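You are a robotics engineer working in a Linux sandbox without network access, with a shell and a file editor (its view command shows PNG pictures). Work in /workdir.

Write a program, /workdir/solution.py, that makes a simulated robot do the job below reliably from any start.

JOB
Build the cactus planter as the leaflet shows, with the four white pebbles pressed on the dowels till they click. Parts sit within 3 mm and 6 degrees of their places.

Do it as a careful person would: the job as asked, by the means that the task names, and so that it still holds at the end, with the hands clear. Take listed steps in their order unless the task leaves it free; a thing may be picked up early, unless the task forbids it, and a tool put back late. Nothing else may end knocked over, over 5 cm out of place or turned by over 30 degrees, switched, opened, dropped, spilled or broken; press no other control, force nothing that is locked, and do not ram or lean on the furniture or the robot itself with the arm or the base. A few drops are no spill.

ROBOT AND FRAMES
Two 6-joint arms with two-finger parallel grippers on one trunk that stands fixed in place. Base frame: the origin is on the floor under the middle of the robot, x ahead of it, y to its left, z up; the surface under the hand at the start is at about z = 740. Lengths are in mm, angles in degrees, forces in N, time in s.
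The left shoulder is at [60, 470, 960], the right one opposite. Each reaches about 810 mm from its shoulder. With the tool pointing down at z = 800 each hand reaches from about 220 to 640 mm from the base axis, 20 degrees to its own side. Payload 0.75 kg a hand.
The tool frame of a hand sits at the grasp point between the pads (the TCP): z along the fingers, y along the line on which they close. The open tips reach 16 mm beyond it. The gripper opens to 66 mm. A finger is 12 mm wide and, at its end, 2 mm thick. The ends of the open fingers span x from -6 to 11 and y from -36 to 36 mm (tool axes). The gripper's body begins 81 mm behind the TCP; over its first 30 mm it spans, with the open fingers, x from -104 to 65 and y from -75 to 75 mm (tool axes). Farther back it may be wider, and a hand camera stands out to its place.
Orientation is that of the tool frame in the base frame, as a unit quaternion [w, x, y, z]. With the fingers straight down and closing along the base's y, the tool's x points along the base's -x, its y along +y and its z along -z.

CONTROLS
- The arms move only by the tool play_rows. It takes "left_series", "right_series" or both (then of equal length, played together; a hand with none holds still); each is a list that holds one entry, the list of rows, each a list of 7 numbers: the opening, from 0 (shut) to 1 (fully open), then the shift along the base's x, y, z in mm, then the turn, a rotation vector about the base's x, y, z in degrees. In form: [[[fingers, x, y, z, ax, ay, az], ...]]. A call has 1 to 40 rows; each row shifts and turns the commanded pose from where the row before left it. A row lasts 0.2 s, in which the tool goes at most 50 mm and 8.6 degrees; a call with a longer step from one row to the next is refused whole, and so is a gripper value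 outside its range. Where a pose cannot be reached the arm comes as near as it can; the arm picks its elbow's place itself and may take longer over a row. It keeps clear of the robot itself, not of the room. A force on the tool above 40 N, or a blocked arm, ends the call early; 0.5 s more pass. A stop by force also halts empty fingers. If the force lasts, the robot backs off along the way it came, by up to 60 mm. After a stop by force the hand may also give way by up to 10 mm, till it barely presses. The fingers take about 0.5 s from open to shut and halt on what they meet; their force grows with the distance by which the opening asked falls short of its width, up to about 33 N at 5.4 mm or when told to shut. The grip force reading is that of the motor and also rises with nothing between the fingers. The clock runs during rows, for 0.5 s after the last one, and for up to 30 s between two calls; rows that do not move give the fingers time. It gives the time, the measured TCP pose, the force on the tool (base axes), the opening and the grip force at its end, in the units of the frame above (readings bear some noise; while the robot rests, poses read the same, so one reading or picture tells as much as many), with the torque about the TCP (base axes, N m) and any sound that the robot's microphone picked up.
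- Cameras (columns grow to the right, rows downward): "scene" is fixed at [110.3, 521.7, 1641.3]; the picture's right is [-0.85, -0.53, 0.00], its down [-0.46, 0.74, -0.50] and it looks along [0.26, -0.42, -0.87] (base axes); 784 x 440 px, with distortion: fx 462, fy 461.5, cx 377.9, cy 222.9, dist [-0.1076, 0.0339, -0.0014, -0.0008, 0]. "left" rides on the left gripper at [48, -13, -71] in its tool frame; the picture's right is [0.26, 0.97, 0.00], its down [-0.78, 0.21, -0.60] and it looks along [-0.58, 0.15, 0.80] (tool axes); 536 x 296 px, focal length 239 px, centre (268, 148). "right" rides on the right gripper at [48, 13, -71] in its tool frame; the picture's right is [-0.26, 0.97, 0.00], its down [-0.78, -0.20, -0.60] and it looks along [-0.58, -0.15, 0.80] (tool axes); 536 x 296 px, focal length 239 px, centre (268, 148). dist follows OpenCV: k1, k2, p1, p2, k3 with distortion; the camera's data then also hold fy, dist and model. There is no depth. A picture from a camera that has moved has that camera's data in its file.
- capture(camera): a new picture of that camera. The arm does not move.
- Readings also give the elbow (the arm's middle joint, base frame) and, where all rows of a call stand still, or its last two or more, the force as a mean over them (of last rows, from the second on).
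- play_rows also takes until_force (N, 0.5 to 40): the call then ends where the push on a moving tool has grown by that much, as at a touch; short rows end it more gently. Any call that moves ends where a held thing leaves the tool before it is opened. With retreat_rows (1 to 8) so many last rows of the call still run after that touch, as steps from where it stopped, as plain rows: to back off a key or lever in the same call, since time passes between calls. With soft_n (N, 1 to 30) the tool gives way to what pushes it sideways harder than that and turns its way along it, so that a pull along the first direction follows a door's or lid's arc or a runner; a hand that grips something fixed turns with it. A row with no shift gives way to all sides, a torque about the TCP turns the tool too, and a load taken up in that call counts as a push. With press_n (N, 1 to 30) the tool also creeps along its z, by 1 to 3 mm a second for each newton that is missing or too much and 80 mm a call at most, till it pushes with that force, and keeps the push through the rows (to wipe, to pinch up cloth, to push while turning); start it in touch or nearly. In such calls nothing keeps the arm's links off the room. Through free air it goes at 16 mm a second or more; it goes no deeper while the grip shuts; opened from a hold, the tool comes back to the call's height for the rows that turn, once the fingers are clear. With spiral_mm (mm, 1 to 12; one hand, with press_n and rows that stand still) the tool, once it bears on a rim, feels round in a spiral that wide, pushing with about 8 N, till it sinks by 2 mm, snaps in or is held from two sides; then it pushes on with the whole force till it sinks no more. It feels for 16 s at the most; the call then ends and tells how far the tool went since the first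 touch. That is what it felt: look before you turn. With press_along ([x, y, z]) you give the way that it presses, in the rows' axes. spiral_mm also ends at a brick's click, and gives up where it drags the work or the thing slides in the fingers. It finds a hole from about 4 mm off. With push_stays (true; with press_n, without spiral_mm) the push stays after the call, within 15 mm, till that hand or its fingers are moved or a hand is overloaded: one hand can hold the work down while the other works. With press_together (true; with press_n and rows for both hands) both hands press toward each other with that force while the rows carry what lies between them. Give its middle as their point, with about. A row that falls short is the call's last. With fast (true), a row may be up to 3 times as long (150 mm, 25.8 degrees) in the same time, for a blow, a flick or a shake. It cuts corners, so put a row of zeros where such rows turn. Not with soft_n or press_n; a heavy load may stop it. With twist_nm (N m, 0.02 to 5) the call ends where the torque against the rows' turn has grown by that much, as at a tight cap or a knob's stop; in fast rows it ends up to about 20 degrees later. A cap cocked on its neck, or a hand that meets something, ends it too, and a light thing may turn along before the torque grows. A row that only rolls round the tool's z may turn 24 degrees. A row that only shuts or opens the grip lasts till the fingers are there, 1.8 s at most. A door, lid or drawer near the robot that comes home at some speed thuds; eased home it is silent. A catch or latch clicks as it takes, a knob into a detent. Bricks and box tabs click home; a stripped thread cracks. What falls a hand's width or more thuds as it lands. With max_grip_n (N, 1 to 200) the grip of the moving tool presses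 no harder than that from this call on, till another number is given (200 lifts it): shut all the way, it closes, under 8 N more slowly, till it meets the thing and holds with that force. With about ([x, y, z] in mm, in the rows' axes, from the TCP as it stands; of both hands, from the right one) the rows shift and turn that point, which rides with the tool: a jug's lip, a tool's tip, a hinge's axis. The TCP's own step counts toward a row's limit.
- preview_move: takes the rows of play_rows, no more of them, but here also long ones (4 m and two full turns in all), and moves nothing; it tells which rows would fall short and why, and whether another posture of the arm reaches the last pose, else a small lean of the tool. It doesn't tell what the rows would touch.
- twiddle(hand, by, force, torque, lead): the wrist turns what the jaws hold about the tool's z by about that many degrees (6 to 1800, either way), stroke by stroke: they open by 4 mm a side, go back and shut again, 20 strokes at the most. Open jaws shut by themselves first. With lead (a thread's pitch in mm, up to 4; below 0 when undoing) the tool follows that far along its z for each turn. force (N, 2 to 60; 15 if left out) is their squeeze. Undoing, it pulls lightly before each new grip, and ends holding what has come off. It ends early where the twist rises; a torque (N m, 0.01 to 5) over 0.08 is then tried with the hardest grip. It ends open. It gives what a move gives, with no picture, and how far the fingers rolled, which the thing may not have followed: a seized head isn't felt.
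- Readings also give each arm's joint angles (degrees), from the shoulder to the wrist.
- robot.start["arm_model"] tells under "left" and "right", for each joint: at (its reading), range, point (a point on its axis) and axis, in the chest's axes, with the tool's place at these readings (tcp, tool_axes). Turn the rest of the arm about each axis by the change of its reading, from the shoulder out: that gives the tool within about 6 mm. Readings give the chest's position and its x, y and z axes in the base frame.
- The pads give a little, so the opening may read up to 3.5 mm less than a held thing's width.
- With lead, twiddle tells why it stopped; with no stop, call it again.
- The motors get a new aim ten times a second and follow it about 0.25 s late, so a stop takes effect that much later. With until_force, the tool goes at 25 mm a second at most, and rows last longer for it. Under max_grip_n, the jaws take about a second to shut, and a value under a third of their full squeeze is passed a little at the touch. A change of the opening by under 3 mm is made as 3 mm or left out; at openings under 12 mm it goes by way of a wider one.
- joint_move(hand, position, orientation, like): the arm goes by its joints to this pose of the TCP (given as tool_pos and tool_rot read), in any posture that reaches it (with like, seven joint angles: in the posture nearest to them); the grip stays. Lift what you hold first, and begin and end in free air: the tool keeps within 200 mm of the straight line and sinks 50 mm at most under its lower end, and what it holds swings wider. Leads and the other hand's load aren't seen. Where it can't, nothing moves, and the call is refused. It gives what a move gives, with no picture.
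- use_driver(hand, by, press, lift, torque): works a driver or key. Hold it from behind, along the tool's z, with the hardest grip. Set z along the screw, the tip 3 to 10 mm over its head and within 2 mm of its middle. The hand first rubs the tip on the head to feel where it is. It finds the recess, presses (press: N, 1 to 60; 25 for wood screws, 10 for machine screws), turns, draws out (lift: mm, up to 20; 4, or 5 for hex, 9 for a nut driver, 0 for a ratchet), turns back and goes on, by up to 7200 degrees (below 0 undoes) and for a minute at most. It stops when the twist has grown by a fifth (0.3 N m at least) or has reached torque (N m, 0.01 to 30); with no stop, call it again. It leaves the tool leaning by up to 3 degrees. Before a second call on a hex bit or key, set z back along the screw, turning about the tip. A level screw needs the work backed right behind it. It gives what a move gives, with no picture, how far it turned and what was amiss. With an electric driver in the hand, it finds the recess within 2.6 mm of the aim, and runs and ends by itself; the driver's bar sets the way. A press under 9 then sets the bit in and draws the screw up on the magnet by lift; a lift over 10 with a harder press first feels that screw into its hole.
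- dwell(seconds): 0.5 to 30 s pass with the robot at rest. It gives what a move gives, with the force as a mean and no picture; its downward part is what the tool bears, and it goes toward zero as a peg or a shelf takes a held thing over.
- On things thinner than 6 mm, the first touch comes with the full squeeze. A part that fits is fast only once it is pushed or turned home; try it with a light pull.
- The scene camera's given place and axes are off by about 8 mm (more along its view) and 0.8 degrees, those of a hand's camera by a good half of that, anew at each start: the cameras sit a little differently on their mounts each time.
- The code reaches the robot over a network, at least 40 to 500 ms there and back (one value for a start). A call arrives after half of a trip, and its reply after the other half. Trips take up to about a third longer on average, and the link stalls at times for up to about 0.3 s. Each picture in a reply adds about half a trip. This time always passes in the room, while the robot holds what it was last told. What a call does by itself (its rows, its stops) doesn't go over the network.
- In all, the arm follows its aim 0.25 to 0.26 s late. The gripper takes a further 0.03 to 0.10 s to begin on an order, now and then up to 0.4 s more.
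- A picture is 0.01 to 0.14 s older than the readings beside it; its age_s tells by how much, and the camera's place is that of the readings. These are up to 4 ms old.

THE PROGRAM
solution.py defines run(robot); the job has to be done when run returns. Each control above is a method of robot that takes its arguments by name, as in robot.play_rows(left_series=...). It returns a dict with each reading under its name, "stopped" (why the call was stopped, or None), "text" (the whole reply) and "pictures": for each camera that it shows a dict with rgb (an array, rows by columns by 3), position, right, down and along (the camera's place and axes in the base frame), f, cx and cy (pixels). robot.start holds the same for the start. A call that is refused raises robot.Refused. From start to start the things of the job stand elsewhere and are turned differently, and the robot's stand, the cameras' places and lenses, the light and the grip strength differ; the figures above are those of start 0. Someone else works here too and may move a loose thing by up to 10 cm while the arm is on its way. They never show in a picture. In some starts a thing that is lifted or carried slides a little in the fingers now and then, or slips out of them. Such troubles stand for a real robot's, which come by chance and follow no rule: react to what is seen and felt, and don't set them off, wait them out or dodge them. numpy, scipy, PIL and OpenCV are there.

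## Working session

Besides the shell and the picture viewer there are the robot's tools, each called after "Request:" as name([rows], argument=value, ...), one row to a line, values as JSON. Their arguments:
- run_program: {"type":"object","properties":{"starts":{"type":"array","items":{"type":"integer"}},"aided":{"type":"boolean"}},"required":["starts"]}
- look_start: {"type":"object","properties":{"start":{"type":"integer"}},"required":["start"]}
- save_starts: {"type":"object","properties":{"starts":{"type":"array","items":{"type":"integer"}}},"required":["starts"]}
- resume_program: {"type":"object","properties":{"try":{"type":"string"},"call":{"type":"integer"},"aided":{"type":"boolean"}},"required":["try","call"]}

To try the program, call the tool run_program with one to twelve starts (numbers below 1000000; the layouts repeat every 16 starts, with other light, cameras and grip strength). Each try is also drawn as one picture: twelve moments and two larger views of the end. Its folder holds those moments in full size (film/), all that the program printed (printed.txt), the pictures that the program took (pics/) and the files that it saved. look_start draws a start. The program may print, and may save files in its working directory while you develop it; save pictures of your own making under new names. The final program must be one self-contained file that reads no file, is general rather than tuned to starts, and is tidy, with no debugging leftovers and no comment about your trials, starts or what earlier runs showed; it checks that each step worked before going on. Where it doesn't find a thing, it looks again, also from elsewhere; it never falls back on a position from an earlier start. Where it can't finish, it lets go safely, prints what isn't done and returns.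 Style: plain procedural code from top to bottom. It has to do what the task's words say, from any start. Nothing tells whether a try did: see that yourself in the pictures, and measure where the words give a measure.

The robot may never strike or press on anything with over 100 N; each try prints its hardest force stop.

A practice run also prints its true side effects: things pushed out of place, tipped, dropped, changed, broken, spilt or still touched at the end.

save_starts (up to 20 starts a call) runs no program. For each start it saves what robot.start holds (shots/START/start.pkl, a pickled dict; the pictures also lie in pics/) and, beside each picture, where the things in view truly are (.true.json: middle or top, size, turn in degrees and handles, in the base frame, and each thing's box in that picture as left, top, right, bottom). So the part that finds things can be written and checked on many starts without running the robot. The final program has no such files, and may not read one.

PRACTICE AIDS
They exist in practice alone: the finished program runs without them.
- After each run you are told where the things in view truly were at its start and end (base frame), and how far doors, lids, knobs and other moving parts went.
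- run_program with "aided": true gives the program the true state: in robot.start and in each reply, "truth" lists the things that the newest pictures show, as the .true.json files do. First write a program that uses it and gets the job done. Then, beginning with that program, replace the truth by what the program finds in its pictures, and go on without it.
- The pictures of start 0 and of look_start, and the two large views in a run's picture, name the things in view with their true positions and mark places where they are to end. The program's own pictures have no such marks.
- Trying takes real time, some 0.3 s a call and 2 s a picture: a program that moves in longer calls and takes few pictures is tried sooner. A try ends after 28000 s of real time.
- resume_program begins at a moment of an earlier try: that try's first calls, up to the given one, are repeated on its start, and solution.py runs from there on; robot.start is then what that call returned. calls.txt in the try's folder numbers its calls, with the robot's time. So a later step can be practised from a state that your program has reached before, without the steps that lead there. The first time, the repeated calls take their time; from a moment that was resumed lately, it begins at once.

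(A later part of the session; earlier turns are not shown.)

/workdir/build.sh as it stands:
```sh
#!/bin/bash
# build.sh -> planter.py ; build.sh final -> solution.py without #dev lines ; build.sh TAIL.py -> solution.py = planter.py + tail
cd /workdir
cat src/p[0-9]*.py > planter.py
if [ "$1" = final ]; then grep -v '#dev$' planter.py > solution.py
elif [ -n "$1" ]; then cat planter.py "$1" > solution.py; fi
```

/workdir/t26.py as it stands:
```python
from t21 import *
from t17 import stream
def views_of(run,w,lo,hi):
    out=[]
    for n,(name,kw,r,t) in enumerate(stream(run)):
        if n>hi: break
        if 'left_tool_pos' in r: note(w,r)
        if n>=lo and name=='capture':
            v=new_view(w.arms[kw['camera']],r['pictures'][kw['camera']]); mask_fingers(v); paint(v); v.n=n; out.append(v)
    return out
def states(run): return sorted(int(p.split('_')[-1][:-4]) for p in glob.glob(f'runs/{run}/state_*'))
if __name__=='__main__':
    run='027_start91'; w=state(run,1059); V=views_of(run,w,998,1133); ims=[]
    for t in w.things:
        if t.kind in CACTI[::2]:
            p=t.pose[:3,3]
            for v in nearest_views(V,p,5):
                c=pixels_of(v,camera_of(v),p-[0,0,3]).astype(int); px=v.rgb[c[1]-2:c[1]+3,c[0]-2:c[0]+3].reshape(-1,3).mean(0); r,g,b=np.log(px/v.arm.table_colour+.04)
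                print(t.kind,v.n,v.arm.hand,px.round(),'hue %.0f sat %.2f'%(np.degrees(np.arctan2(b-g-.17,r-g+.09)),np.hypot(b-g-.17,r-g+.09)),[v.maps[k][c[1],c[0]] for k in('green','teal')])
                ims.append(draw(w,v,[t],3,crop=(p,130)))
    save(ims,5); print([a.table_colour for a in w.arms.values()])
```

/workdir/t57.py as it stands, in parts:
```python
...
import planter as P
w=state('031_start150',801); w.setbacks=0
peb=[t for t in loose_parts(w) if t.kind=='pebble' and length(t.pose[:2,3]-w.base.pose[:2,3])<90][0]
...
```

```bash
cd /workdir && cat src/p8*
```

```text
# ---------------------------------------------------------------- taking and putting

SLIP_DOUBT = np.r_[0, 6 * DEG, 0, 3, 0, 3]
TRIES = 6  # how often a seated part is pressed or checked
LEEWAY = {"bed": (6, 2), "flat cactus": (6, 2.7), "tall cactus": (8, 2.7), "round cactus": (8, 2.7)}  # degrees and mm
CLICK = 2.0  # how far a pebble is pressed to click
ENTRY = [50, 37, 24, 10, 39, STEM]  # how far above their seats the parts of each stage begin to enter
# the heights at which they are checked on their way in, each with how much higher the part may seem to be
DEPTHS = [[(entry - 7, 2.2), (-1, 8)] for entry in ENTRY[:3]] + [
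    [(CLICK, 3)], [(32, 3.9), (19, 3.9), (0, 3.9)], [(9.5, 3.9), (-1, 3.9)]]
TIP = np.array([PAD_X, 0.0, 15.5])
SEARCH = [(0, 0), (0, 0), (1.7, 0), (-1.7, 0), (0, 1.7), (0, -1.7)]  # where to try a seat, along and across the hand


def tie(world, thing, holder, doubt):
    """Gives the thing a new holder and leaves it where it is."""
    pose = pose_of(thing)
    thing.holder = holder
    thing.pose = inverse(holder_frame(thing)) @ pose
    loosen(world, thing, doubt)


def level_out(world, thing):
    """Sets a loose thing exactly level on its ground if that is how it lies; returns the doubt that suits it."""
    pose, kind = thing.pose, thing.kind
    level = flat_pose(*pose[:3, 3], yaw_of(pose)) @ turn(0, np.pi * (pose[2, 2] < 0))
    corners = apply(level, CORNERS[kind])
    highest = ground_under(world, corners[corners[:, 2] < corners[:, 2].min() + 1]).max()
    if abs(pose[2, 2]) < np.cos(12 * DEG) or kind != "base" and ground_under(world, pose[:3, 3] + 3 * circle(8)).min() < highest:
        return doubts(2.5, 1, 2, 2) if kind in STONES else doubts(4, 1, 3, 4)
    thing.pose = set_down(world, kind, level)
    return doubts(4, 0.2, 0.1, 1.5 if kind in STONES else 4)


def sight_part(world, views, thing, slack, scale=1):
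    """Fits a part that is about to be gripped; one in its seat is fitted together with the planter."""
    if thing.holder is None:
        return refit(world, views, [(thing, level_out(world, thing) * scale)], slack)
    return refit(world, views, [(world.base, BASE_DOUBT)] + [(part, PLAY[0]) for part in riders(world, world.base)], slack)


def grip_doubt(kind):
    """How far gripping may move a thing from where it is thought to be, in the tool frame."""
    if kind in CACTI:
        return np.r_[np.array([2, 1.5, 3]) * DEG, 1, 0.5, 0.8]
    return np.r_[np.array([0.5, 0.7, 3 if kind == "pebble" else 0.7]) * DEG, 0.6, 0.5, 0.5]


def align(world, arm, tool, point, slack):
    """Brings a point of the tool frame down to its place in fine steps, and within slack of it sideways.

    It stops where the hand meets something, and returns how far above its place it is."""
    lag, lack = 0, miss(arm, tool, point)
    for _ in range(10):
        say("  align", lack[:3] / DEG, lack[3:]) #dev
        if lag > 9 or lack[5] > -1.5 and length(lack[3:5]) + 50 * abs(lack[2]) < slack:
            break
        inch(world, arm, raised(tool, max(-lack[5] - 6, 0)), point)
        before, lack = lack, miss(arm, tool, point)
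        lag = max(lag + np.clip(-before[5], 0, 6) - 1.5 * max(lack[5] - before[5], 0), 0)
        slack += 0.06
    return -lack[5]


def lower(world, arm, tool, point, stride, wiggles=()):
    """Lowers the tool to its pose by strides, wiggling where it catches; returns how far above it the hand has stuck."""
    lag, gap, wiggles = 0, -miss(arm, tool, point)[5], list(wiggles)
    while gap > 1:
        step = min(max(gap, 2.5), stride) * (lag < (stride + 1 if gap > 2.5 else 4))
        if step:
            inch(world, arm, raised(tool, gap - step), point, int(step / 3) + 1)
        elif wiggles and gap > 2.5:
            say("  wiggle", gap, miss(arm, tool, point)[3:]) #dev
            wiggle(world, arm, point, wiggles.pop(0))
        else:
            break
        before, gap = gap, -miss(arm, tool, point)[5]
        lag = max(lag + step - 1.5 * max(before - gap, 0), 0)
        say("  lower", miss(arm, tool, point)[:3] / DEG, miss(arm, tool, point)[3:], "lag", lag) #dev
    return gap


def rise(world, arm, height):
    slide(world, arm, raised(tool_of(arm), height), 9)


def withdraw(world, arm):
    """Lifts the empty hand straight up to where its fingers are free to move."""
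    rise(world, arm, max(40, 6 - room_under(world, arm, tool_of(arm)[None])[0]))


def let_go(world, arm):
    """Eases the push, though not so far as to lift the part, opens the fingers and lifts them clear."""
    arm.held, arm.lead = None, np.zeros(6)
    play(world, arm, [0.55 * arm.aim + 0.45 * aim_for(arm.joints)] * 2)
    set_opening(world, arm, arm.opening + 2 * SPARE + 2)
    withdraw(world, arm)


def grip(world, thing, goals):
    """Looks at the thing and grips it in the way that suits one of the goal poses best."""
    way = best_way(world, thing, *goals)
    for _ in range(3):
        if not np.isfinite(way.cost):
            raise Trouble(f"the {thing.kind} is out of reach")
        planned, before = way, pose_of(thing)
        way.arm.order = min(way.span + 2 * SPARE, FULL_OPENING)
        points = np.tile(apply(before, way.point) if thing is not world.base else before[:3, 3], (2, 1, 1))
        if thing.kind.endswith("slat"):  # once it is held, the end under the camera is out of sight
            points[0] = max(apply(before, both_ends(thing.kind, 0)), key=lambda end: end @ way.tool[:3, 0])
        travel_to(world, way.arm, vantage(world, way.arm, np.array([way.tool] * 2), points, 0, [0, 4])[0])
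        anchor(world, way.arm, way.arm.joints)
        views = [look(world, way.arm)]
        say("take", thing.kind, way.arm.hand, "cost", way.cost) #dev
        if sight_part(world, views, thing, 6) < 0.4:
            raise Trouble(f"the {thing.kind} is not where it was")
        way = best_way(world, thing, *goals)
        if way.cost > planned.cost + 1 and length((pose_of(thing) - before)[:3, 3]) < 4:
            way = planned
            way.tool = pose_of(thing) @ inverse(before) @ way.tool
        if np.isfinite(way.cost) and way.arm is planned.arm and length(step_of(inverse(planned.tool) @ way.tool)[:3]) < 20 * DEG:
            break
    else:
        raise Trouble(f"the {thing.kind} cannot be made out")
    arm, top = way.arm, apply(pose_of(thing), CORNERS[thing.kind])[:, 2].max()
    travel_to(world, arm, raised(way.tool, top - way.tool[2, 3] + TIP_Z + 15))
    before = apply(pose_of(thing), way.point)
    views.append(look(world, arm))
    sight_part(world, views if thing.kind.endswith("slat") else views[1:], thing, 2, [1, 1, 0.4, 0.3, 0.3, 1])
    seen, share = support(world, views[1:], [thing])
    if seen > 60 and share < 0.3:
        raise Trouble(f"the {thing.kind} is not where it was")
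    tool = shift(*(apply(pose_of(thing), way.point) - before)) @ way.tool
    slide(world, arm, raised(tool, 6), 7)
    if align(world, arm, tool, [PAD_X, 0, 8], 2.5) > 4:
        withdraw(world, arm)
        raise Trouble(f"the fingers met something on their way to the {thing.kind}")
    set_opening(world, arm, 0)
    say(" grip", arm.opening, "of", way.width, "tilt", np.arcsin(-tool[2, 0]) / DEG, "joints", arm.joints / DEG) #dev
    if not -max(5, 0.28 * way.width) < arm.opening - way.width < 3:
        let_go(world, arm)
        raise Trouble(f"the {thing.kind} was not gripped")
    arm.held = thing
    if thing is not world.base:
        view = look(world, arm)
        tie(world, thing, arm, grip_doubt(thing.kind))
        point, gripped = apply(thing.pose, way.point), inverse(way.hold)
        pitch = step_of(thing.pose @ way.hold)[1]
        thing.pose = shift(point[0], 0, point[2]) @ turn(1, pitch) @ shift(*-apply(gripped, way.point)) @ gripped
        skewed = 3 if way.span > way.width else 1
        refit(world, [view], [(thing, skewed * grip_doubt(thing.kind))], 1 + skewed)
        world.robot.report(world, "gripped", thing) #dev
    return way


def take(world, thing, goals):
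    way = grip(world, thing, goals)
    rise(world, way.arm, 35)
    check_hold(world, way.arm, look(world, way.arm))
    return way


def check_hold(world, arm, view):
    """Follows the held thing if the picture shows that it has slid in the fingers; returns its support."""
    thing, pads = arm.held, shift(PAD_X, 0, 4)
    slips = [pads @ shift(x, 0, z) @ turn(1, pitch * DEG) @ inverse(pads)
             for pitch in (0, -10, 10, -20, 20) for x in (0, -7, 7) for z in (0, -6, 6)]
    seen, share = support(world, [view], [thing])
    for moves, gain in ((slips[:1], 0.02 + 10 / max(seen, 1)), (slips[1:], 0.18)):
        if share + gain < 0.97:
            fit = best_fit(world, [view], [thing], [(move @ thing.pose, grip_doubt(thing.kind) + SLIP_DOUBT) for move in moves], 5)
            if fit.share > share + gain:
                say("  SLID", thing.kind, len(moves), share, fit.share, step_of(fit.pose @ inverse(thing.pose))[:3] / DEG, (fit.pose - thing.pose)[:3, 3]) #dev
                thing.pose, share = fit.pose, fit.share
                loosen(world, thing, grip_doubt(thing.kind))
    say("  hold", thing.kind, seen, share) #dev
    return share


def body_clear(world, arm, tools):
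    return headroom(height_map(world, [arm.held]), tools, BODY_POINTS).min() > 0


def put_down(world, arm, goal):
    """Lays the held part down at the goal and looks how it has settled; returns the part as it is now known."""
    thing = arm.held
    travel_to(world, arm, raised(goal @ inverse(thing.pose), 30))
    check_hold(world, arm, look(world, arm))
    tool = goal @ inverse(thing.pose)
    if length(miss(arm, raised(tool, 30), TIP)[3:]) > 35 or not body_clear(world, arm, tool[None]):
        raise Trouble(f"the {thing.kind} cannot be brought to where it was to be put down")
    slide(world, arm, raised(tool, 10), 7)
    lower(world, arm, tool, TIP, 4)
    tie(world, thing, None, BASE_DOUBT)
    let_go(world, arm)
    return study(world, thing)


def set_aside(world, arm):
    """Puts the held part down wherever that is easiest, if need be just as it hangs from the fingers."""
    thing, hold, heights = arm.held, inverse(arm.held.pose), height_map(world, [arm.held])
    fingers = finger_points(min(arm.opening + 2 * SPARE, FULL_OPENING))
    turns = turn(2, [0, np.pi]) if thing.kind in STONES else likenesses(thing.kind)[0]
    goals, costs = [], []
    for rest, rest_cost in [*zip(*ways_to_rest(thing)), (pose_from((TOOL_DOWN @ thing.pose)[:3, :3], np.zeros(3)), 8)]:
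        poses, place_costs = free_places(world, thing, world.base.pose, rest)
        place_costs += 2 * ramp(length(poses[:, :2, 3] - world.base.pose[:2, 3]), 260, 160)
        for likeness in turns:
            lifts = np.maximum(1.5 - headroom(heights, poses @ likeness @ hold, fingers), 0)
            goals.append(poses @ likeness + np.multiply.outer(lifts, shift(z=1) - np.eye(4)))
            costs.append(rest_cost + place_costs + lifts / 2)
    cost, _, number = best_ending(arm, heights, hold[None], np.zeros(1), arm.opening, np.concatenate(goals), np.concatenate(costs))
    if not np.isfinite(cost):
        raise Trouble(f"there is no room to put the {thing.kind} down")
    put_down(world, arm, np.concatenate(goals)[number])


def strokes(world, thing, way):
    """Strokes of the shut fingertips that push the thing along a level way: poses by strokes, and their costs.

    Where there is no room behind the thing, a stroke begins on its shoulder."""
    centre, around, everything = thing.pose[:3, 3], height_map(world, [thing]), height_map(world)
    points, fingers = apply(thing.pose, np.vstack([piece.points for piece in SHAPES[thing.kind]])), finger_points(0)
    behind, ahead = ((centre - points) @ way).max(), points + way * np.arange(15, 60, 10)[:, None, None]
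    blocked = (height_at(around, ahead) > ahead[..., 2] + 2) | (ahead[..., 0] < FRONT_EDGE)
    cost = pick_cost(world, thing, shift(*45 * way) @ thing.pose) + 200 * blocked.mean() + behind / 20 + world.dice.uniform()
    turns = (turn(2, np.arange(18) * 20 * DEG)[:, None] @ turn(1, TILTS[::2]) @ TOOL_DOWN @ shift(*-TIP)).reshape(-1, 4, 4)
    found = []
    for gap in (14, 5, 0, -4, -8):
        tools = np.array([shift(*centre + way * along) @ turns for along in np.linspace(-behind - gap, 45 - min(behind, 25), 8)])
        lifts = np.max([2 - headroom(widened(around, 1), stop, fingers) for stop in tools], 0).clip(-3)
        tools[..., 2, 3] += lifts
        clear = np.min([headroom(widened(everything, 3), stop, BODY_POINTS) for stop in tools], 0) > 3
        clear &= lifts < 0.8 * (points[:, 2].max() - centre[2])
        perched = np.maximum(-headroom(everything, tools[0], fingers), 0)
        found.append((tools, np.where(clear, cost + (14 - gap) / 3 + perched / 2 + lifts / 4 + 3 * turns[:, 2, 2], np.inf)))
    return np.concatenate([tools for tools, _ in found], 1), np.concatenate([costs for _, costs in found])


def rake(world, thing):
    """Pushes a part that cannot be gripped where it lies over to better ground."""
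    plans = []
    for way in circle(12):
        tools, costs = strokes(world, thing, way)
        for arm in world.arms.values():
            totals = varied(world, costs + strain(arm, tools).mean(0))
            plans.append((totals.min(), arm, tools[:, totals.argmin()]))
    cost, arm, tools = min(plans, key=lambda plan: plan[0])
    say("rake", thing.kind, cost, arm.hand, tools[0, :3, 3], tools[-1, :3, 3], tools[0, :3, 2]) #dev
    if not np.isfinite(cost):
        raise Trouble(f"the {thing.kind} is out of reach")
    arm.order = 0
    travel_to(world, arm, raised(tools[0], 45))
    slide(world, arm, raised(tools[0], 18), 7)
    align(world, arm, raised(tools[0], 14), TIP, 1.2)
    lower(world, arm, tools[0], TIP, 3)
    slide(world, arm, tools[-1], 4)
    withdraw(world, arm)
    return study(world, thing)


def move_part(world, thing, site, seats):
    """Moves a loose part to where, and to lie as, it can be fitted into one of the seats once the base is at the site."""
    say("move part", thing.kind) #dev
    goals = stopovers(world, thing, site, seats)
    if not np.isfinite(best_way(world, thing, *goals).cost):
        return rake(world, thing)
    way = take(world, thing, goals)
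    return put_down(world, way.arm, way.goal)


# ---------------------------------------------------------------- fitting the parts

def both_ends(kind, z):
    reach = max(CORNERS[kind][:, 0].max() - 15, 0)
    return np.array([[-reach, 0, z], [reach, 0, z]])


def sight_seat(world, arm, seat, tool):
    """Looks at the seat from two sides with the hand turned as it will be there."""
    ends = apply(world.base.pose @ seat.pose, both_ends(seat.kind, ENTRY[seat.stage] - 20))
    pairs = [[vantage(world, arm, tool, end, column, columns[0] == columns[1]) for end, column in zip(ends, columns)]
             for columns in ((-0.5, 0.5), (0.5, -0.5), (0.5, 0.5), (-0.5, -0.5))]
    views = []
    for pose, _ in min(pairs, key=lambda pair: pair[0][1] + pair[1][1]):
        travel_to(world, arm, pose)
        views.append(look(world, arm))
    check_hold(world, arm, views[-1])
    if refit_planter(world, views, 5) < 0.4:
        raise Trouble("the planter is not where it was")


def nearest_likeness(kind, pose, wanted):
    turns = likenesses(kind)[0]
    return turns[length((pose @ turns - wanted).reshape(-1, 16)).argmin()]


def leave_in(world, arm, seat, likeness):
    """Lets the held part go in its seat."""
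    seat.thing = arm.held
    seat.thing.holder, seat.thing.pose = world.base, seat.pose @ likeness if seat.kind in STONES else seat.pose.copy()
    loosen(world, seat.thing, PLAY[seat.stage])
    let_go(world, arm)


def fit_in(world, arm, seat, goal):
    """Slides the held part into its seat and lets go; if it will not go in, it stays in the hand."""
    thing, entry, clicks = arm.held, ENTRY[seat.stage], world.clicks
    likeness = nearest_likeness(thing.kind, world.base.pose @ seat.pose, goal)
    feet = both_ends(thing.kind, CORNERS[thing.kind][:, 2].min())
    search, lengthwise = list(SEARCH), 0.0

    def tool(height):
        pose = world.base.pose @ seat.pose @ shift(lengthwise, 0, height) @ likeness @ inverse(thing.pose)
        return shift(*turn(2, yaw_of(pose))[:2, :2] @ search[0]) @ pose

    def foot():
        return apply(thing.pose @ inverse(likeness), feet.mean(0))

    def heights():
        """How far each end of the part is above its seat."""
        return apply(inverse(world.base.pose @ seat.pose) @ pose_of(thing) @ inverse(likeness), feet)[:, 2] - feet[:, 2]

    def sinks_to(height, leeway):
        """Lowers the part to this height and tells whether both ends got there; in doubt, a slat is sent a little deeper."""
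        for deeper in (0, 2.5):
            lower(world, arm, tool(height - deeper), foot(), 9 if height < 1 and entry > 20 else 3, (2.5, 4))
            check_hold(world, arm, look(world, arm))
            say(" depth", height, heights() - height, "deeper", deeper, "joints", (arm.joints / DEG).round()) #dev
            excess = heights().max() - height - leeway
            if not (thing.kind.endswith("slat") and 0 < excess < 2.2 and np.ptp(heights()) < 12):
                break
        return excess < 0

    for _ in range(2 if thing.kind == "pebble" else len(SEARCH)):
        ends = np.array([tool(entry), tool(0)])
        if not np.isfinite(strain(arm, ends)).all() or not body_clear(world, arm, ends):
            say(" no way with this hold") #dev
            return
        sight_seat(world, arm, seat, tool(entry))
        travel_to(world, arm, tool(entry + 28))
        slide(world, arm, tool(entry + 12), 6)
        if check_hold(world, arm, look(world, arm)) < 0.35:
            return
        align(world, arm, tool(entry + 5), foot(), 0.8)
        world.robot.report(world, "aligned", thing) #dev
        if all(sinks_to(*check) for check in DEPTHS[seat.stage]):
            seat.done, seat.tries = thing.kind.endswith("slat") or thing.kind == "pebble" and world.clicks > clicks, 0
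            leave_in(world, arm, seat, likeness)
            views = [look(world, arm)]
            refit_planter(world, views, 3)
            world.robot.report(world, "SEATED", thing) #dev
            if not confirm(world, seat, views):
                raise Trouble(f"a {thing.kind} did not stay in its seat")
            return
        world.robot.report(world, "FAILED", thing) #dev
        first, second = heights()
        if abs(first - second) > 4:  # one end has caught; askew, the part would wedge and lift the planter
            slide(world, arm, tool(max(first, second)), 3)
        if abs(first - second) > 4 and thing.kind == "bed":
            lengthwise += 1.8 * np.sign(first - second)
        else:
            search.append(search.pop(0))
        rise(world, arm, tool(entry + 25)[2, 3] - tool_of(arm)[2, 3])
        check_hold(world, arm, look(world, arm))


def straighten(world, seat):
    """Looks whether the bed or a cactus sits right; if not, grips it again and shifts or turns it in its seat."""
    thing = seat.thing
    seat.tries += 1
    if not confirm(world, seat, []):
        raise Trouble(f"the {thing.kind} has left its seat")
    likeness = turn(2, np.pi * (np.cos(yaw_of(thing.pose)) < 0))
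    off = step_of(inverse(seat.pose @ likeness) @ thing.pose)
    world.robot.report(world, "CHECKED", thing) #dev
    say(" off", off[2] / DEG, off[3:]) #dev
    error = max(abs(off[2]) / (LEEWAY[thing.kind][0] * DEG), length(off[3:5]) / LEEWAY[thing.kind][1])
    if error < 0.65 + 0.05 * seat.tries or seat.tries == TRIES:
        seat.done = error < 1
        return
    arm = grip(world, thing, ((world.base.pose @ seat.pose @ likeness)[None], np.zeros(1))).arm
    tool, point = world.base.pose @ seat.pose @ likeness @ inverse(thing.pose), thing.pose[:3, 3]
    try:
        rise(world, arm, 8)
        slide(world, arm, raised(tool, 8), 2)
        align(world, arm, raised(tool, 3), point, 0.6)
        lower(world, arm, tool, point, 3)
    finally:
        leave_in(world, arm, seat, likeness)


def press_home(world, seat):
    """Presses a pebble down with the lower edge of the shut fingertips until it clicks."""
    def top():
        return apply(world.base.pose @ seat.pose, [0, 0, PEBBLE / 2 + CLICK])

    seat.tries += 1
    edges = TIP - np.outer(np.sign(TILTS), [4.5, 0, 0])
    holds = turn(1, TILTS) @ TOOL_DOWN @ np.array([shift(*-edge) for edge in edges])
    spins = turn(2, np.arange(24) * 15 * DEG)
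    goals = shift(*top() + 6 * UP) @ spins
    plans = []
    for arm in world.arms.values():
        detours = 0.3 * length(joints_for(arm.true, goals @ TOOL_DOWN) - arm.joints)
        plans.append((*best_ending(arm, height_map(world), holds, (TILTS / (20 * DEG)) ** 2, 0, goals, detours), arm))
    _, i, j, arm = min(plans, key=lambda plan: plan[0])
    arm.order = 0
    travel_to(world, arm, vantage(world, arm, goals[j] @ holds[i], top())[0])
    anchor(world, arm, arm.joints)
    refit_planter(world, [look(world, arm)], 5)
    tool = shift(*top()) @ spins[j] @ holds[i]
    travel_to(world, arm, raised(tool, 30))
    clicks = world.clicks
    for _ in range(3):
        slide(world, arm, raised(tool, 16), 7)
        align(world, arm, raised(tool, 6), edges[i], 1.5)
        lower(world, arm, raised(tool, -8), edges[i], 3)
        start = arm.aim
        say(" touch", miss(arm, tool, edges[i])[3:], "tilt", TILTS[i] / DEG) #dev
        for _ in range(5):
            if world.clicks > clicks or arm.load > 30:
                break
            push(world, arm, edges[i], 7)
            say(" push", miss(arm, tool, edges[i])[3:], world.robot.last[arm.hand + "_ft_force"]) #dev
        play(world, arm, np.linspace(arm.aim, start, 4)[1:])
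        withdraw(world, arm)
        world.robot.report(world, "PRESSED", seat.thing) #dev
        if world.clicks > clicks:
            seat.done = True
            return
    raise Trouble("a pebble did not click")
```

```bash
cd /workdir && sed -i "s/'031_start150',801/'031_start150',795/" t57.py && ./build.sh && timeout 500 python t57.py 2>&1 | tail -40
```

```text
[[-0.76  0.02  0.65 50.1 ]
 [ 0.64 -0.03  0.76  2.39]
 [ 0.03  1.    0.01 20.06]]
None 0 grasp inf 3.9s
   rake 71.5 left from [61.  9. 27.] to [18. -5. 28.] z [-0.  0. -1.]
   3.6s
59 0 grasp inf 3.6s
   rake 9.6 left from [63.  2. 25.] to [27. 10. 25.] z [-0.  0. -1.]
   3.7s
59 14 grasp inf 3.6s
   rake 9.2 left from [62. 13. 25.] to [27.  1. 25.] z [ 0.09  0.23 -0.97]
   3.7s
-59 -14 grasp inf 3.6s
   rake 11.1 right from [-63. -13.  27.] to [-28.  -2.  27.] z [-0.18 -0.43 -0.88]
   3.5s
40 14 grasp inf 3.7s
   rake 72.3 left from [53. 15. 27.] to [10.  1. 27.] z [ 0.01  0.47 -0.88]
   3.7s
20 0 grasp 39.9 4.0s
10 14 grasp inf 3.9s
   rake 72.9 left from [-8. 20. 21.] to [41. 10. 21.] z [ 0.01  0.47 -0.88]
   3.7s
10 14 grasp 3.3 3.9s
30 0 grasp 7.6 3.9s
30 -14 grasp 15.7 3.7s
30 5 grasp 43.1 2.5s
```

```bash
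cd /workdir && cat src/p9* src/p7*
```

```text
# ---------------------------------------------------------------- the job

PATIENCE = 6000.0  # seconds after which no further step is begun


def drag(world, way):
    """Slides the base over the table by the dowel in the hand, and looks where it has got to."""
    arm, base = way.arm, world.base
    hold = inverse(base.pose) @ tool_of(arm)
    tools = np.array([raised(between(base.pose, way.goal, share), -1.5) @ hold for share in np.linspace(0, 1, 13)[1:]])
    glide(world, arm, np.clip(joints_for(arm.true, tools), JOINT_LOW, JOINT_HIGH), 8)
    base.pose = way.goal
    let_go(world, arm)
    find_base(world, look_around(world, base.pose[:3, 3]), around(base.pose[:3, 3], 150))
    say("dragged", step_of(inverse(way.goal) @ base.pose) / ([DEG] * 3 + [1] * 3)) #dev


def can_drag(world, site):
    world.base.handles = DOWELS[handles(world.base.pose, site[None])[0]]
    return np.isfinite(best_way(world, world.base, site[None], np.zeros(1)).cost)


def bring_base(world):
    """Drags the base to where the arms reach all of its seats, after clearing its way."""
    for _ in range(8):
        sites, costs = ranked_sites(world)
        site = next((site for site in sites[costs < costs[-1] - 1][:30] if can_drag(world, site)), None)
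        if site is None:
            break
        blocking = [thing for thing in loose_parts(world) if in_the_way(world, thing, site[None])[0]]
        say("site", site[:2, 3], yaw_of(site) / DEG, costs[0], "stay", costs[-1], str([thing.kind for thing in blocking])) #dev
        if blocking:
            move_part(world, study(world, blocking[0]), site, [seat for seat in world.seats if seat.kind == blocking[0].kind])
        else:
            drag(world, grip(world, world.base, (site[None], np.zeros(1))))
    if world.base.pose[1, 0] > 0:
        world.base.pose = world.base.pose @ turn(2, np.pi)


def next_pair(world, seats):
    """Shares the loose parts out among these seats; returns the part and the seat that had best be done first."""
    pairs = []
    for kind in sorted({seat.kind for seat in seats}):
        own, things = [seat for seat in seats if seat.kind == kind], [thing for thing in loose_parts(world) if thing.kind == kind]
        poses = [world.base.pose @ seat.pose for seat in own]
        costs = np.array([[min(best_way(world, thing, *goals_at(kind, [pose])).cost, 30 + length((pose - thing.pose)[:3, 3]) / 100)
                           for pose in poses] for thing in things]).reshape(-1, len(own))
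        for i, j in zip(*linear_sum_assignment(costs)):
            lying = kind in CACTI and not proper(things[i])  # it needs the room that the others would take
            pairs.append((costs[i, j] + 100 * lying, things[i], own[j]))
    if not pairs:
        raise Trouble(f"a {seats[0].kind} is not to be seen")
    return max(pairs, key=lambda pair: pair[0])[1:]


def fill(world, thing, seat):
    """Brings a loose part into its seat, if need be by way of places where it is turned or changes hands."""
    if thing.kind in (*STONES, "bed"):
        thing = study(world, thing)
    goals = goals_at(seat.kind, [world.base.pose @ seat.pose])
    for _ in range(5):
        if best_way(world, thing, *goals).cost < RELAY_ONLY and (thing.kind != "pebble" or proper(thing)):
            way = take(world, thing, goals)
            fit_in(world, way.arm, seat, way.goal)
            if way.arm.held:
                set_aside(world, way.arm)
            return
        thing = move_part(world, thing, world.base.pose, [seat])
    raise Trouble(f"a {thing.kind} does not get to where it can be fitted from")


def park(world):
    """Empties both hands and takes them out of the way."""
    for arm in world.arms.values():
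        if arm.held and arm.held is not world.base and arm.opening < 3:
            forget(world, arm.held)
            arm.held = None
        if arm.held and arm.held is not world.base:
            rise(world, arm, 30)
            set_aside(world, arm)
        elif arm.order == 0:
            let_go(world, arm)
    for arm in sorted(world.arms.values(), key=lambda arm: -length(arm.joints - PARKED)):
        glide(world, arm, route(world, arm, PARKED))
        set_opening(world, arm, FULL_OPENING)


def open_seats(world):
    return [seat for seat in world.seats if seat.thing is None or not seat.done and seat.tries < TRIES]


def build(world):
    """Goes on with the leaflet's steps in their order; last, the cacti and then the bed are set straight."""
    while open_seats(world) and world.time < PATIENCE:
        world.robot.keep(world) #dev
        seats = open_seats(world)
        unclicked = [seat for seat in seats if seat.thing and seat.kind == "pebble"]
        if unclicked:
            press_home(world, unclicked[0])
        elif seats_due(world):
            fill(world, *next_pair(world, seats_due(world)))
        else:
            straighten(world, seats[-1])


def step_back(world):
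    """Empties the hands and leaves them well clear, with a camera on the planter."""
    try:
        park(world)
        if world.base:
            arm, point = world.arms["right"], world.base.pose[:3, 3]
            travel_to(world, arm, vantage(world, arm, turn(2, np.arange(0, 120, 20) * DEG) @ TOOL_DOWN, point + 140 * UP)[0])
    except (Trouble, world.robot.Refused) as trouble:
        print(f"Letting go, since {trouble}.")
        for arm in world.arms.values():
            world.robot.play_rows(**{arm.hand + "_series": [[[1, 0, 0, 0, 0, 0, 0]] * 3 + [[1, 0, 0, 20, 0, 0, 0]] * 4]})


def run(robot):
    world = new_world(robot)
    wake(world)
    for _ in range(15):
        try:
            park(world)
            survey(world)
            if not open_seats(world):
                break
            if not riders(world, world.base):
                bring_base(world)
            build(world)
        except (Trouble, robot.Refused, np.linalg.LinAlgError) as trouble:
            print(f"Looking again, since {trouble}.")
            world.setbacks += 1
            say("TROUBLE", robot.n, str(trouble)) #dev
        if world.time > PATIENCE:
            break
    step_back(world)
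    for seat in world.seats:
        if seat.thing is None:
            print(f"Not done: a {seat.kind} is not in its place.")
        elif not seat.done:
            print("Not done: a pebble was not heard to click." if seat.kind == "pebble" else f"Not done: the {seat.kind} sits askew.")
    if all(seat.thing and seat.done for seat in world.seats):
        print("The planter is built.")


# ---------------------------------------------------------------- getting about and looking

SURVEY = DEG * np.array([
    [-10, 10, 102, 26, 97, -10], [13, 3, 94, 10, 104, 0], [15, 26, 83, -1, 100, 46], [-22, 20, 84, 44, 71, 105],
    [-12, 8, 87, 36, 66, 134], [30, 35, 43, 31, 109, 47], [44, 33, 54, 35, 84, 59], [43, 45, 54, 33, 48, 38],
    [67, 20, 64, 1, 96, 48], [66, 28, 82, -39, 78, -116], [34, 34, 72, -34, 60, -140], [55, 35, 58, -28, 63, -111],
    [37, 49, 30, -10, 82, -149], [-8, 22, 75, -8, 86, -111]])


def raised(pose, height):
    return shift(z=height) @ pose


def hand_points(arm):
    """Points on the hand and on what it holds, in the tool frame; empty fingers may be at any opening."""
    if not arm.held:
        return np.vstack([BODY_POINTS] + [finger_points(opening) for opening in (10, 38, FULL_OPENING)])
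    return np.vstack([BODY_POINTS, finger_points(arm.opening)]
                     + [apply(arm.held.pose, piece.points[::3]) for piece in SHAPES[arm.held.kind]])


def room_under(world, arm, tools):
    """For each tool pose, how far the hand and its load are above everything near."""
    return headroom(widened(height_map(world, [arm.held]), 4), tools, hand_points(arm))


def route(world, arm, joints):
    """Joint waypoints to there that keep the hand and its load over everything: up, across and down."""
    heights, points = widened(height_map(world, [arm.held]), 4), hand_points(arm)
    start, end = tool_at(arm.true, np.array([arm.joints, joints]))
    rises = np.maximum(14 - headroom(heights, np.array([start, end]), points), 0)
    for extra in range(0, 200, 15):
        level = min(start[2, 3] + rises[0], end[2, 3] + rises[1]) + extra
        up, down = (raised(tool, max(rise, level - tool[2, 3])) for tool, rise in zip((start, end), rises))
        first, last = line(arm, start, up), line(arm, end, down)
        across = tool_at(arm.true, densely([first[-1], last[-1]], 50))
        if (headroom(heights, across, points) > 12).all():
            break
    return [*first, *last[::-1], joints]


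def travel(world, arm, joints):
    for other in world.arms.values():
        if other is not arm and length(other.joints - PARKED) > 10 * DEG:
            glide(world, other, route(world, other, PARKED))
    glide(world, arm, route(world, arm, joints), pace=28.0 if arm.held else 36.0)


def travel_to(world, arm, tool):
    travel(world, arm, np.clip(joints_for(arm.true, tool), JOINT_LOW, JOINT_HIGH))


def wake(world):
    """Gives both arms a known aim, and reads where on the hands the cameras are said to sit."""
    for arm in world.arms.values():
        anchor(world, arm, arm.joints - np.array([0, 5, 0, 0, 0, 0]) * DEG)
    note(world, world.robot.dwell(seconds=4))
    for hand, arm in world.arms.items():
        camera = stated_camera(world.robot.capture(camera=hand)["pictures"][hand])
        arm.stated.mount[:3, 3] = arm.true.mount[:3, 3] = apply(inverse(tool_at(arm.stated, arm.joints)), camera[:3, 3])
        say("mount", hand, arm.stated.mount[:3, 3] - stated_build(hand).mount[:3, 3]) #dev


def snap(world, arm):
    view = new_view(arm, listen(world, world.robot.capture(camera=arm.hand))["pictures"][arm.hand])
    arm.joints = view.joints
    return view


def look(world, arm):
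    view = snap(world, arm)
    mask_fingers(view)
    paint(view)
    return view


BASE_DOUBT = doubts(3, 0.2, 0.05, 1.5)
PLAY = [doubts(0.5, 0.2, 0.1, 0.3)] * 3 + [doubts(0.4, 0.8, 0.5, 4), doubts(1.5, 0.3, 0.1, 1), doubts(0.7, 0.4, 0.7, 2)]


def refit(world, views, doubted, slack):
    """Fits things, each with its doubt, that may have shifted by slack mm; returns the share of their outline that was found."""
    for thing, doubt in doubted:
        loosen(world, thing, doubt)
    things, saved, fits = [thing for thing, _ in doubted], snapshot(world), []
    before = [thing.pose for thing in things] #dev
    for reach in (slack, 0):
        restore(world, saved)
        adjust(world, views, things, reaches_for(views, things[0], reach))
        fits.append((support(world, views, things)[1], snapshot(world)))
    share, best = max(fits, key=lambda fit: fit[0])
    restore(world, best if share > 0.4 else saved)
    for b, t in zip(before, things): say("  fit", world.robot and world.robot.n, t.kind, list(support(world, views, [t])), step_of(inverse(b) @ t.pose) / ([DEG] * 3 + [1] * 3), [f[0] for f in fits]) if t is things[0] or t.kind == "bed" else 0 #dev
    return share


def seated(world):
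    return [seat for seat in world.seats if seat.thing and seat.thing.holder is world.base]


def move_holes(world, bed):
    """The seats of the cacti go with the bed."""
    for seat, place in zip(world.seats[-3:], (-1, 0, 1)):
        seat.pose[:2, 3] = apply(bed.pose, [place * HOLE_PITCH, 0, 0])[:2]


def refit_seated(world, views, slack):
    for seat in seated(world):
        if seat.kind != "bed":
            seat.thing.pose = flat_pose(*seat.pose[:3, 3], yaw_of(seat.thing.pose if seat.kind in STONES else seat.pose))
    return refit(world, views, [(world.base, BASE_DOUBT)] + [(seat.thing, PLAY[seat.stage]) for seat in seated(world)], slack)


def refit_planter(world, views, slack):
    """Fits the base with all that sits on it; the bed may lie anywhere between the slats."""
    share = refit_seated(world, views, slack)
    for seat in seated(world):
        if seat.kind == "bed":
            bed = seat.thing
            poses = [bed.pose] + [seat.pose @ shift(x, y) for x, y in product((-1.7, 1.7), repeat=2)]
            best = best_fit(world, views, [bed], [(pose, PLAY[seat.stage]) for pose in poses], 1)
            if best.share > support(world, views, [bed])[1] + 0.04:
                say("  bed moved", (best.pose - bed.pose)[:3, 3], best.share) #dev
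                bed.pose = best.pose
                move_holes(world, bed)
                share = refit_seated(world, views, slack)
            move_holes(world, bed)
    return share


def vantage(world, arm, turns, point, column=0.0, turn_costs=0.0):
    """The best tool pose, turned in one of these ways, whose camera shows the point in this column above the fingers.

    Its cost is returned too."""
    turns = turns.reshape(-1, 1, 4, 4)
    rays = (turns @ arm.true.mount)[..., :3, :3] @ [column, -0.3, 1]
    distances = np.arange(130, 260, 20)
    tools = np.repeat(turns, len(distances), 1)
    tools[..., :3, 3] = point - rays * distances[:, None] - turns[..., :3, :3] @ arm.true.mount[:3, 3]
    costs = (np.reshape(turn_costs, (-1, 1)) + np.tile((distances - 130) / 40, (len(turns), 1))).ravel()
    tools = tools.reshape(-1, 4, 4)
    ahead = np.maximum(10 - trunk_gap(tools), 0)
    tools[:, 0, 3] += ahead
    room = room_under(world, arm, tools)
    tools[:, 2, 3] += np.maximum(16 - room, 0)
    costs = varied(world, costs + ahead / 8 + 20 * ramp(room, 16, -50) + np.minimum(strain(arm, tools), 12))
    return tools[costs.argmin()], costs.min()


def look_around(world, point, axis=UP):
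    """Close views of the point from three sides, none square to the axis, by the arm that is better placed for them."""
    tilts = np.array([[a, b] for a in (-30, -15, 0, 15, 30) for b in (-25, 0, 25)]) * DEG
    plans = []
    for arm in world.arms.values():
        out, stops = point - arm.true.shoulder[:3, 3], []
        for spin in (-80, 0, 80):
            turns = turn(2, np.arctan2(out[1], out[0]) + spin * DEG) @ turn(1, tilts[:, 0]) @ turn(0, tilts[:, 1]) @ TOOL_DOWN
            facing = abs((turns @ arm.true.mount)[:, :3, :3] @ [0, -0.29, 0.96] @ axis)
            stops.append(vantage(world, arm, turns, point, 0, 4 * (tilts**2).sum(1) + 5 * ramp(facing, 0.6, 0.2)))
        plans.append((sum(cost for _, cost in stops) + 2 * (length(arm.joints - PARKED) < 10 * DEG), arm, stops))
    _, arm, stops = min(plans, key=lambda plan: plan[0])
    arm.order = FULL_OPENING
    views = []
    for tool, _ in sorted(stops, key=lambda stop: joints_for(arm.true, stop[0])[5] * np.sign(-arm.joints[5])):
        travel_to(world, arm, tool)
        views.append(look(world, arm))
    return views


def around(point, reach):
    return point[0] - reach, point[0] + reach, point[1] - reach, point[1] + reach


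def find_base(world, views, region):
    """Finds the base anew, with all that is on it; its ends keep their names."""
    base, before = world.base, world.base.pose
    for point, yaw in candidates(world, views, "base", region, 3):
        if recognise(world, views, base, point, yaw + np.pi * (np.cos(yaw - yaw_of(before)) < 0)) > FOUND:
            adjust(world, views, [base] + riders(world, base), [3, 2])
            return
    base.pose = before
    raise Trouble("the base is not to be seen")


def follow_boards(world, views):
    """Finds a board anew if it has been pushed."""
    for board in [thing for thing in world.things if thing.kind in BOARDS]:
        say("  board", list(support(world, views, [board]))) #dev
        if support(world, views, [board])[1] < 0.55:
            trials = [(board.pose @ shift(x, y), doubts(20, 0.05, 0.02, 10)) for x, y in product((0, -55, 55), repeat=2)]
            board.pose = best_fit(world, views, [board], trials, 30).pose


def study(world, thing):
    """Looks from nearby how a loose part lies, or where it has gone; returns the part as it is now known."""
    for _ in range(2):
        point = thing.pose[:3, 3]
        views = look_around(world, point, thing.pose[:3, 2] if thing.kind == "pebble" else UP)
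        if recognise(world, views, thing, point, yaw_of(thing.pose)) > FOUND and not overlaps(world, thing):
            if length(thing.pose[:2, 3] - point[:2]) < 20:
                return thing
            continue
        forget(world, thing)
        lacking = missing(world, thing.kind)
        discover(world, views, thing.kind, around(point, 130))
        if missing(world, thing.kind) == lacking:
            break
        thing = world.things[-1]
    raise Trouble(f"the {thing.kind} is not where it was")


def confirm(world, seat, views):
    """Whether these views, or else closer ones, show the seat's part in it; if not, the seat is empty again."""
    point = pose_of(seat.thing)[:3, 3]
    seen, share = support(world, nearest_views(views, point, 8), [seat.thing])
    say("  there", seat.kind, seen, share) #dev
    if seen < 60 or share < 0.55:
        views = look_around(world, point)
        if refit_planter(world, views, 6) < 0.4:
            raise Trouble("the planter is not where it was")
        trials = [(seat.thing.pose @ move, doubts(1, 0.5, 0.3, 15)) for move in lookalikes(seat.kind)]
        if trials:
            seat.thing.pose = best_fit(world, views, [seat.thing], trials, 2).pose
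        seen, share = support(world, views, [seat.thing])
        say("  there? close", seat.kind, seen, share) #dev
    if seen > 60 and share < 0.45:
        forget(world, seat.thing)
        seat.thing = None
    return seat.thing is not None


def reclaim(world, seat, views):
    """Fills a seat that is thought to be empty if the views show a part in it, as after a slip from the fingers."""
    thing = add_thing(world, seat.kind, seat.pose.copy(), PLAY[seat.stage])
    thing.holder = world.base
    moves = lookalikes(seat.kind) if seat.kind in STONES else [np.eye(4)]
    fit = best_fit(world, nearest_views(views, pose_of(thing)[:3, 3], 6), [thing],
                   [(seat.pose @ move, doubts(1.5, 0.7, 0.5, 15 if seat.kind in STONES else 1)) for move in moves], 3)
    say("  reclaim", seat.kind, fit.share) #dev
    if fit.share < 0.65:
        return forget(world, thing)
    thing.pose, seat.thing, seat.done, seat.tries = fit.pose, thing, seat.kind.endswith("slat"), 0


def survey(world):
    """Looks the whole table over, from other places each time, and brings what is known of it up to date."""
    views = []
    for arm in world.arms.values():
        for joints in SURVEY:
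            glide(world, arm, [joints + world.dice.uniform([0, 0, 0, -6, 0, -12], [8, 0, 0, 6, 0, 12]) * DEG * (world.surveys > 0)])
            views.append(snap(world, arm))
        glide(world, arm, [PARKED])
    world.surveys += 1
    if world.base is None:
        calibrate(world, views)
    else:
        for view in views:
            mask_fingers(view)
            paint(view)
        if refit_planter(world, nearest_views(views, world.base.pose[:3, 3], 10), 8) < 0.55:
            find_base(world, views, WHOLE_TABLE)
        follow_boards(world, views)
    filled = [seat for seat in world.seats if seat.thing]
    for seat in filled:
        if seat.stage == filled[-1].stage or seat.kind == "pebble":
            confirm(world, seat, views)
    for thing in loose_parts(world):
        forget(world, thing)
    for seat in seats_due(world):
        if seat.kind != "pebble":
            reclaim(world, seat, views)
    for kind in KIT:
        if kind == "pebble":
            map_clutter(world, views)
        discover(world, views, kind)
    if loose_parts(world):
        adjust(world, views, loose_parts(world), [3, 2])
    say("survey", world.robot.n, "emptied", str([seat.kind for seat in filled if not seat.thing]), "missing", str([kind for kind in KIT if missing(world, kind)])) #dev
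```

```bash
cd /workdir && ./build.sh && (timeout 570 python stub.py 0 1 2 3 4 5 6 7 > v/o0.txt 2>&1 & timeout 570 python stub.py 8 9 10 11 12 13 14 15 > v/o1.txt 2>&1; wait); tail -n 12 v/o0.txt v/o1.txt | cut -c1-200
```

```text
==> v/o0.txt <==
0 baL2  loL1 loL0 shR3 shL2 loL1 loL0 peR2 peL0 peR0 peR0 beR1 > taR2 taR1 flR1 roR2 taR0 beL1  | wrist 204 t 1454 cpu 46 ['The planter is built.']
1 > loL5 > taR3 baR1  loL2 loL1 shR6 shL0 loL2 loL2 peR1 peR0 peR0 peR0 peR0 beR0 flR5 roR0 taR0 taR0 beR0  | wrist 221 t 1546 cpu 44 ['The planter is built.']
2 > loL2 baL0  loL1 loL1 shR7 shL2 loL2 loL2 peR1 peL0 peR0 peR0 beR0 > flL7 flL1 roR1 taR0 taL0 beL1  | wrist 237 t 1545 cpu 44 ['The planter is built.']
3 > peL0 baL0  loL1 loL0 shL1 shL1 loL1 loL1 peL2 peL0 peL0 peL0 beR2 flL7 roR3 taR0 taL0 beL0  | wrist 219 t 1456 cpu 43 ['The planter is built.']
4 baL0  loL1 loL0 shL1 shL1 loL1 loL0 peR4 peR3 peR2 peL0 beR1 roR1 taR1 flR0 taR0 beL0  | wrist 230 t 1402 cpu 36 ['The planter is built.']
5 > loL2 > shL4 > peR1 baL1  loL2 loL1 > shL1 shR0 shL1 loL2 loL1 peR1 peR1 peR1 peR0 beR1 > roR13 roL10 flR2 taR0 taL0 roL0 beL0  | wrist 209 t 1846 cpu 55 ['The planter is built.']
6 > loL1 > peR0 baR1  loL1 loL0 shL2 shL2 loL1 loL0 peR1 peR1 peL2 peR0 beR1 roR1 taR0 flR0 taR0 beL0  | wrist 226 t 1578 cpu 45 ['The planter is built.']
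7 > flR4 > peR1 baL0  loL2 loL1 shL2 shL1 loL7 loL1 peR2 peR1 peR0 peR0 beR0 taR0 roR2 flR0 taR0 beR0  | wrist 210 t 1543 cpu 45 ['The planter is built.']

==> v/o1.txt <==
8 > shL1 > peR0 baL1  loL1 loL0 > shL1 shR0 shL1 loL1 loL1 peR1 peR1 peR0 peR0 beR1 taR1 flR1 roR1 taL0 beL1  | wrist 234 t 1602 cpu 50 ['The planter is built.']
9 > shR2 baL1  loL1 loL0 shL0 shR0 loL1 loL0 peR1 peR1 peR0 peR0 beR0 taR1 roR1 flR0 taR0 beR0  | wrist 253 t 1514 cpu 40 ['The planter is built.']
10 > shL1 > peR1 baL0  loL1 loL0 > shL31 shR0 shL0 loL1 loL1 > peR9 peR1 peR3 peR0 peR0 beR0 flR1 taR1 roR1 taL0 beL1  | wrist 224 t 1666 cpu 54 ['The planter is built.']
11 > shR1 > taR4 > peR1 baR3  loL2 loL2 > shL28 shL0 shR0 loL2 loL2 > peR8 > peR10 peR0 peR1 peR0 peR0 beR0 flR1 roR1 taR0 taR0 beR0  | wrist 218 t 1800 cpu 61 ['The planter is built.']
12 > peR0 > peR0 baR0  loL3 loL2 shL3 shR2 loR6 loL2 peR0 peR0 peR0 peR0 beR0 taR1 roR0 flR0 taR0 beR0  | wrist 245 t 1497 cpu 47 ['The planter is built.']
13 > peL0 baR0  loL2 loL1 shL1 shL1 loL3 loL1 peR5 peR3 peR0 peL0 beR0 flR2 roR1 taR1 taR0 beL0  | wrist 208 t 1491 cpu 43 ['The planter is built.']
14 > shL3 baR0  loL1 loL1 > shL2 shR0 shL0 loL2 loL1 peR0 peR1 peR0 peR0 beR0 taR2 flR1 roR0 taR0 beR1  | wrist 221 t 1538 cpu 41 ['The planter is built.']
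15 > loR2 baR0  loR0 loL0 > shL26 shL1 shL0 loL2 loL0 peR2 peR1 peR0 peR0 beR0 roR2 flR1 taR0 taR0 beR1  | wrist 214 t 1529 cpu 41 ['The planter is built.']
```

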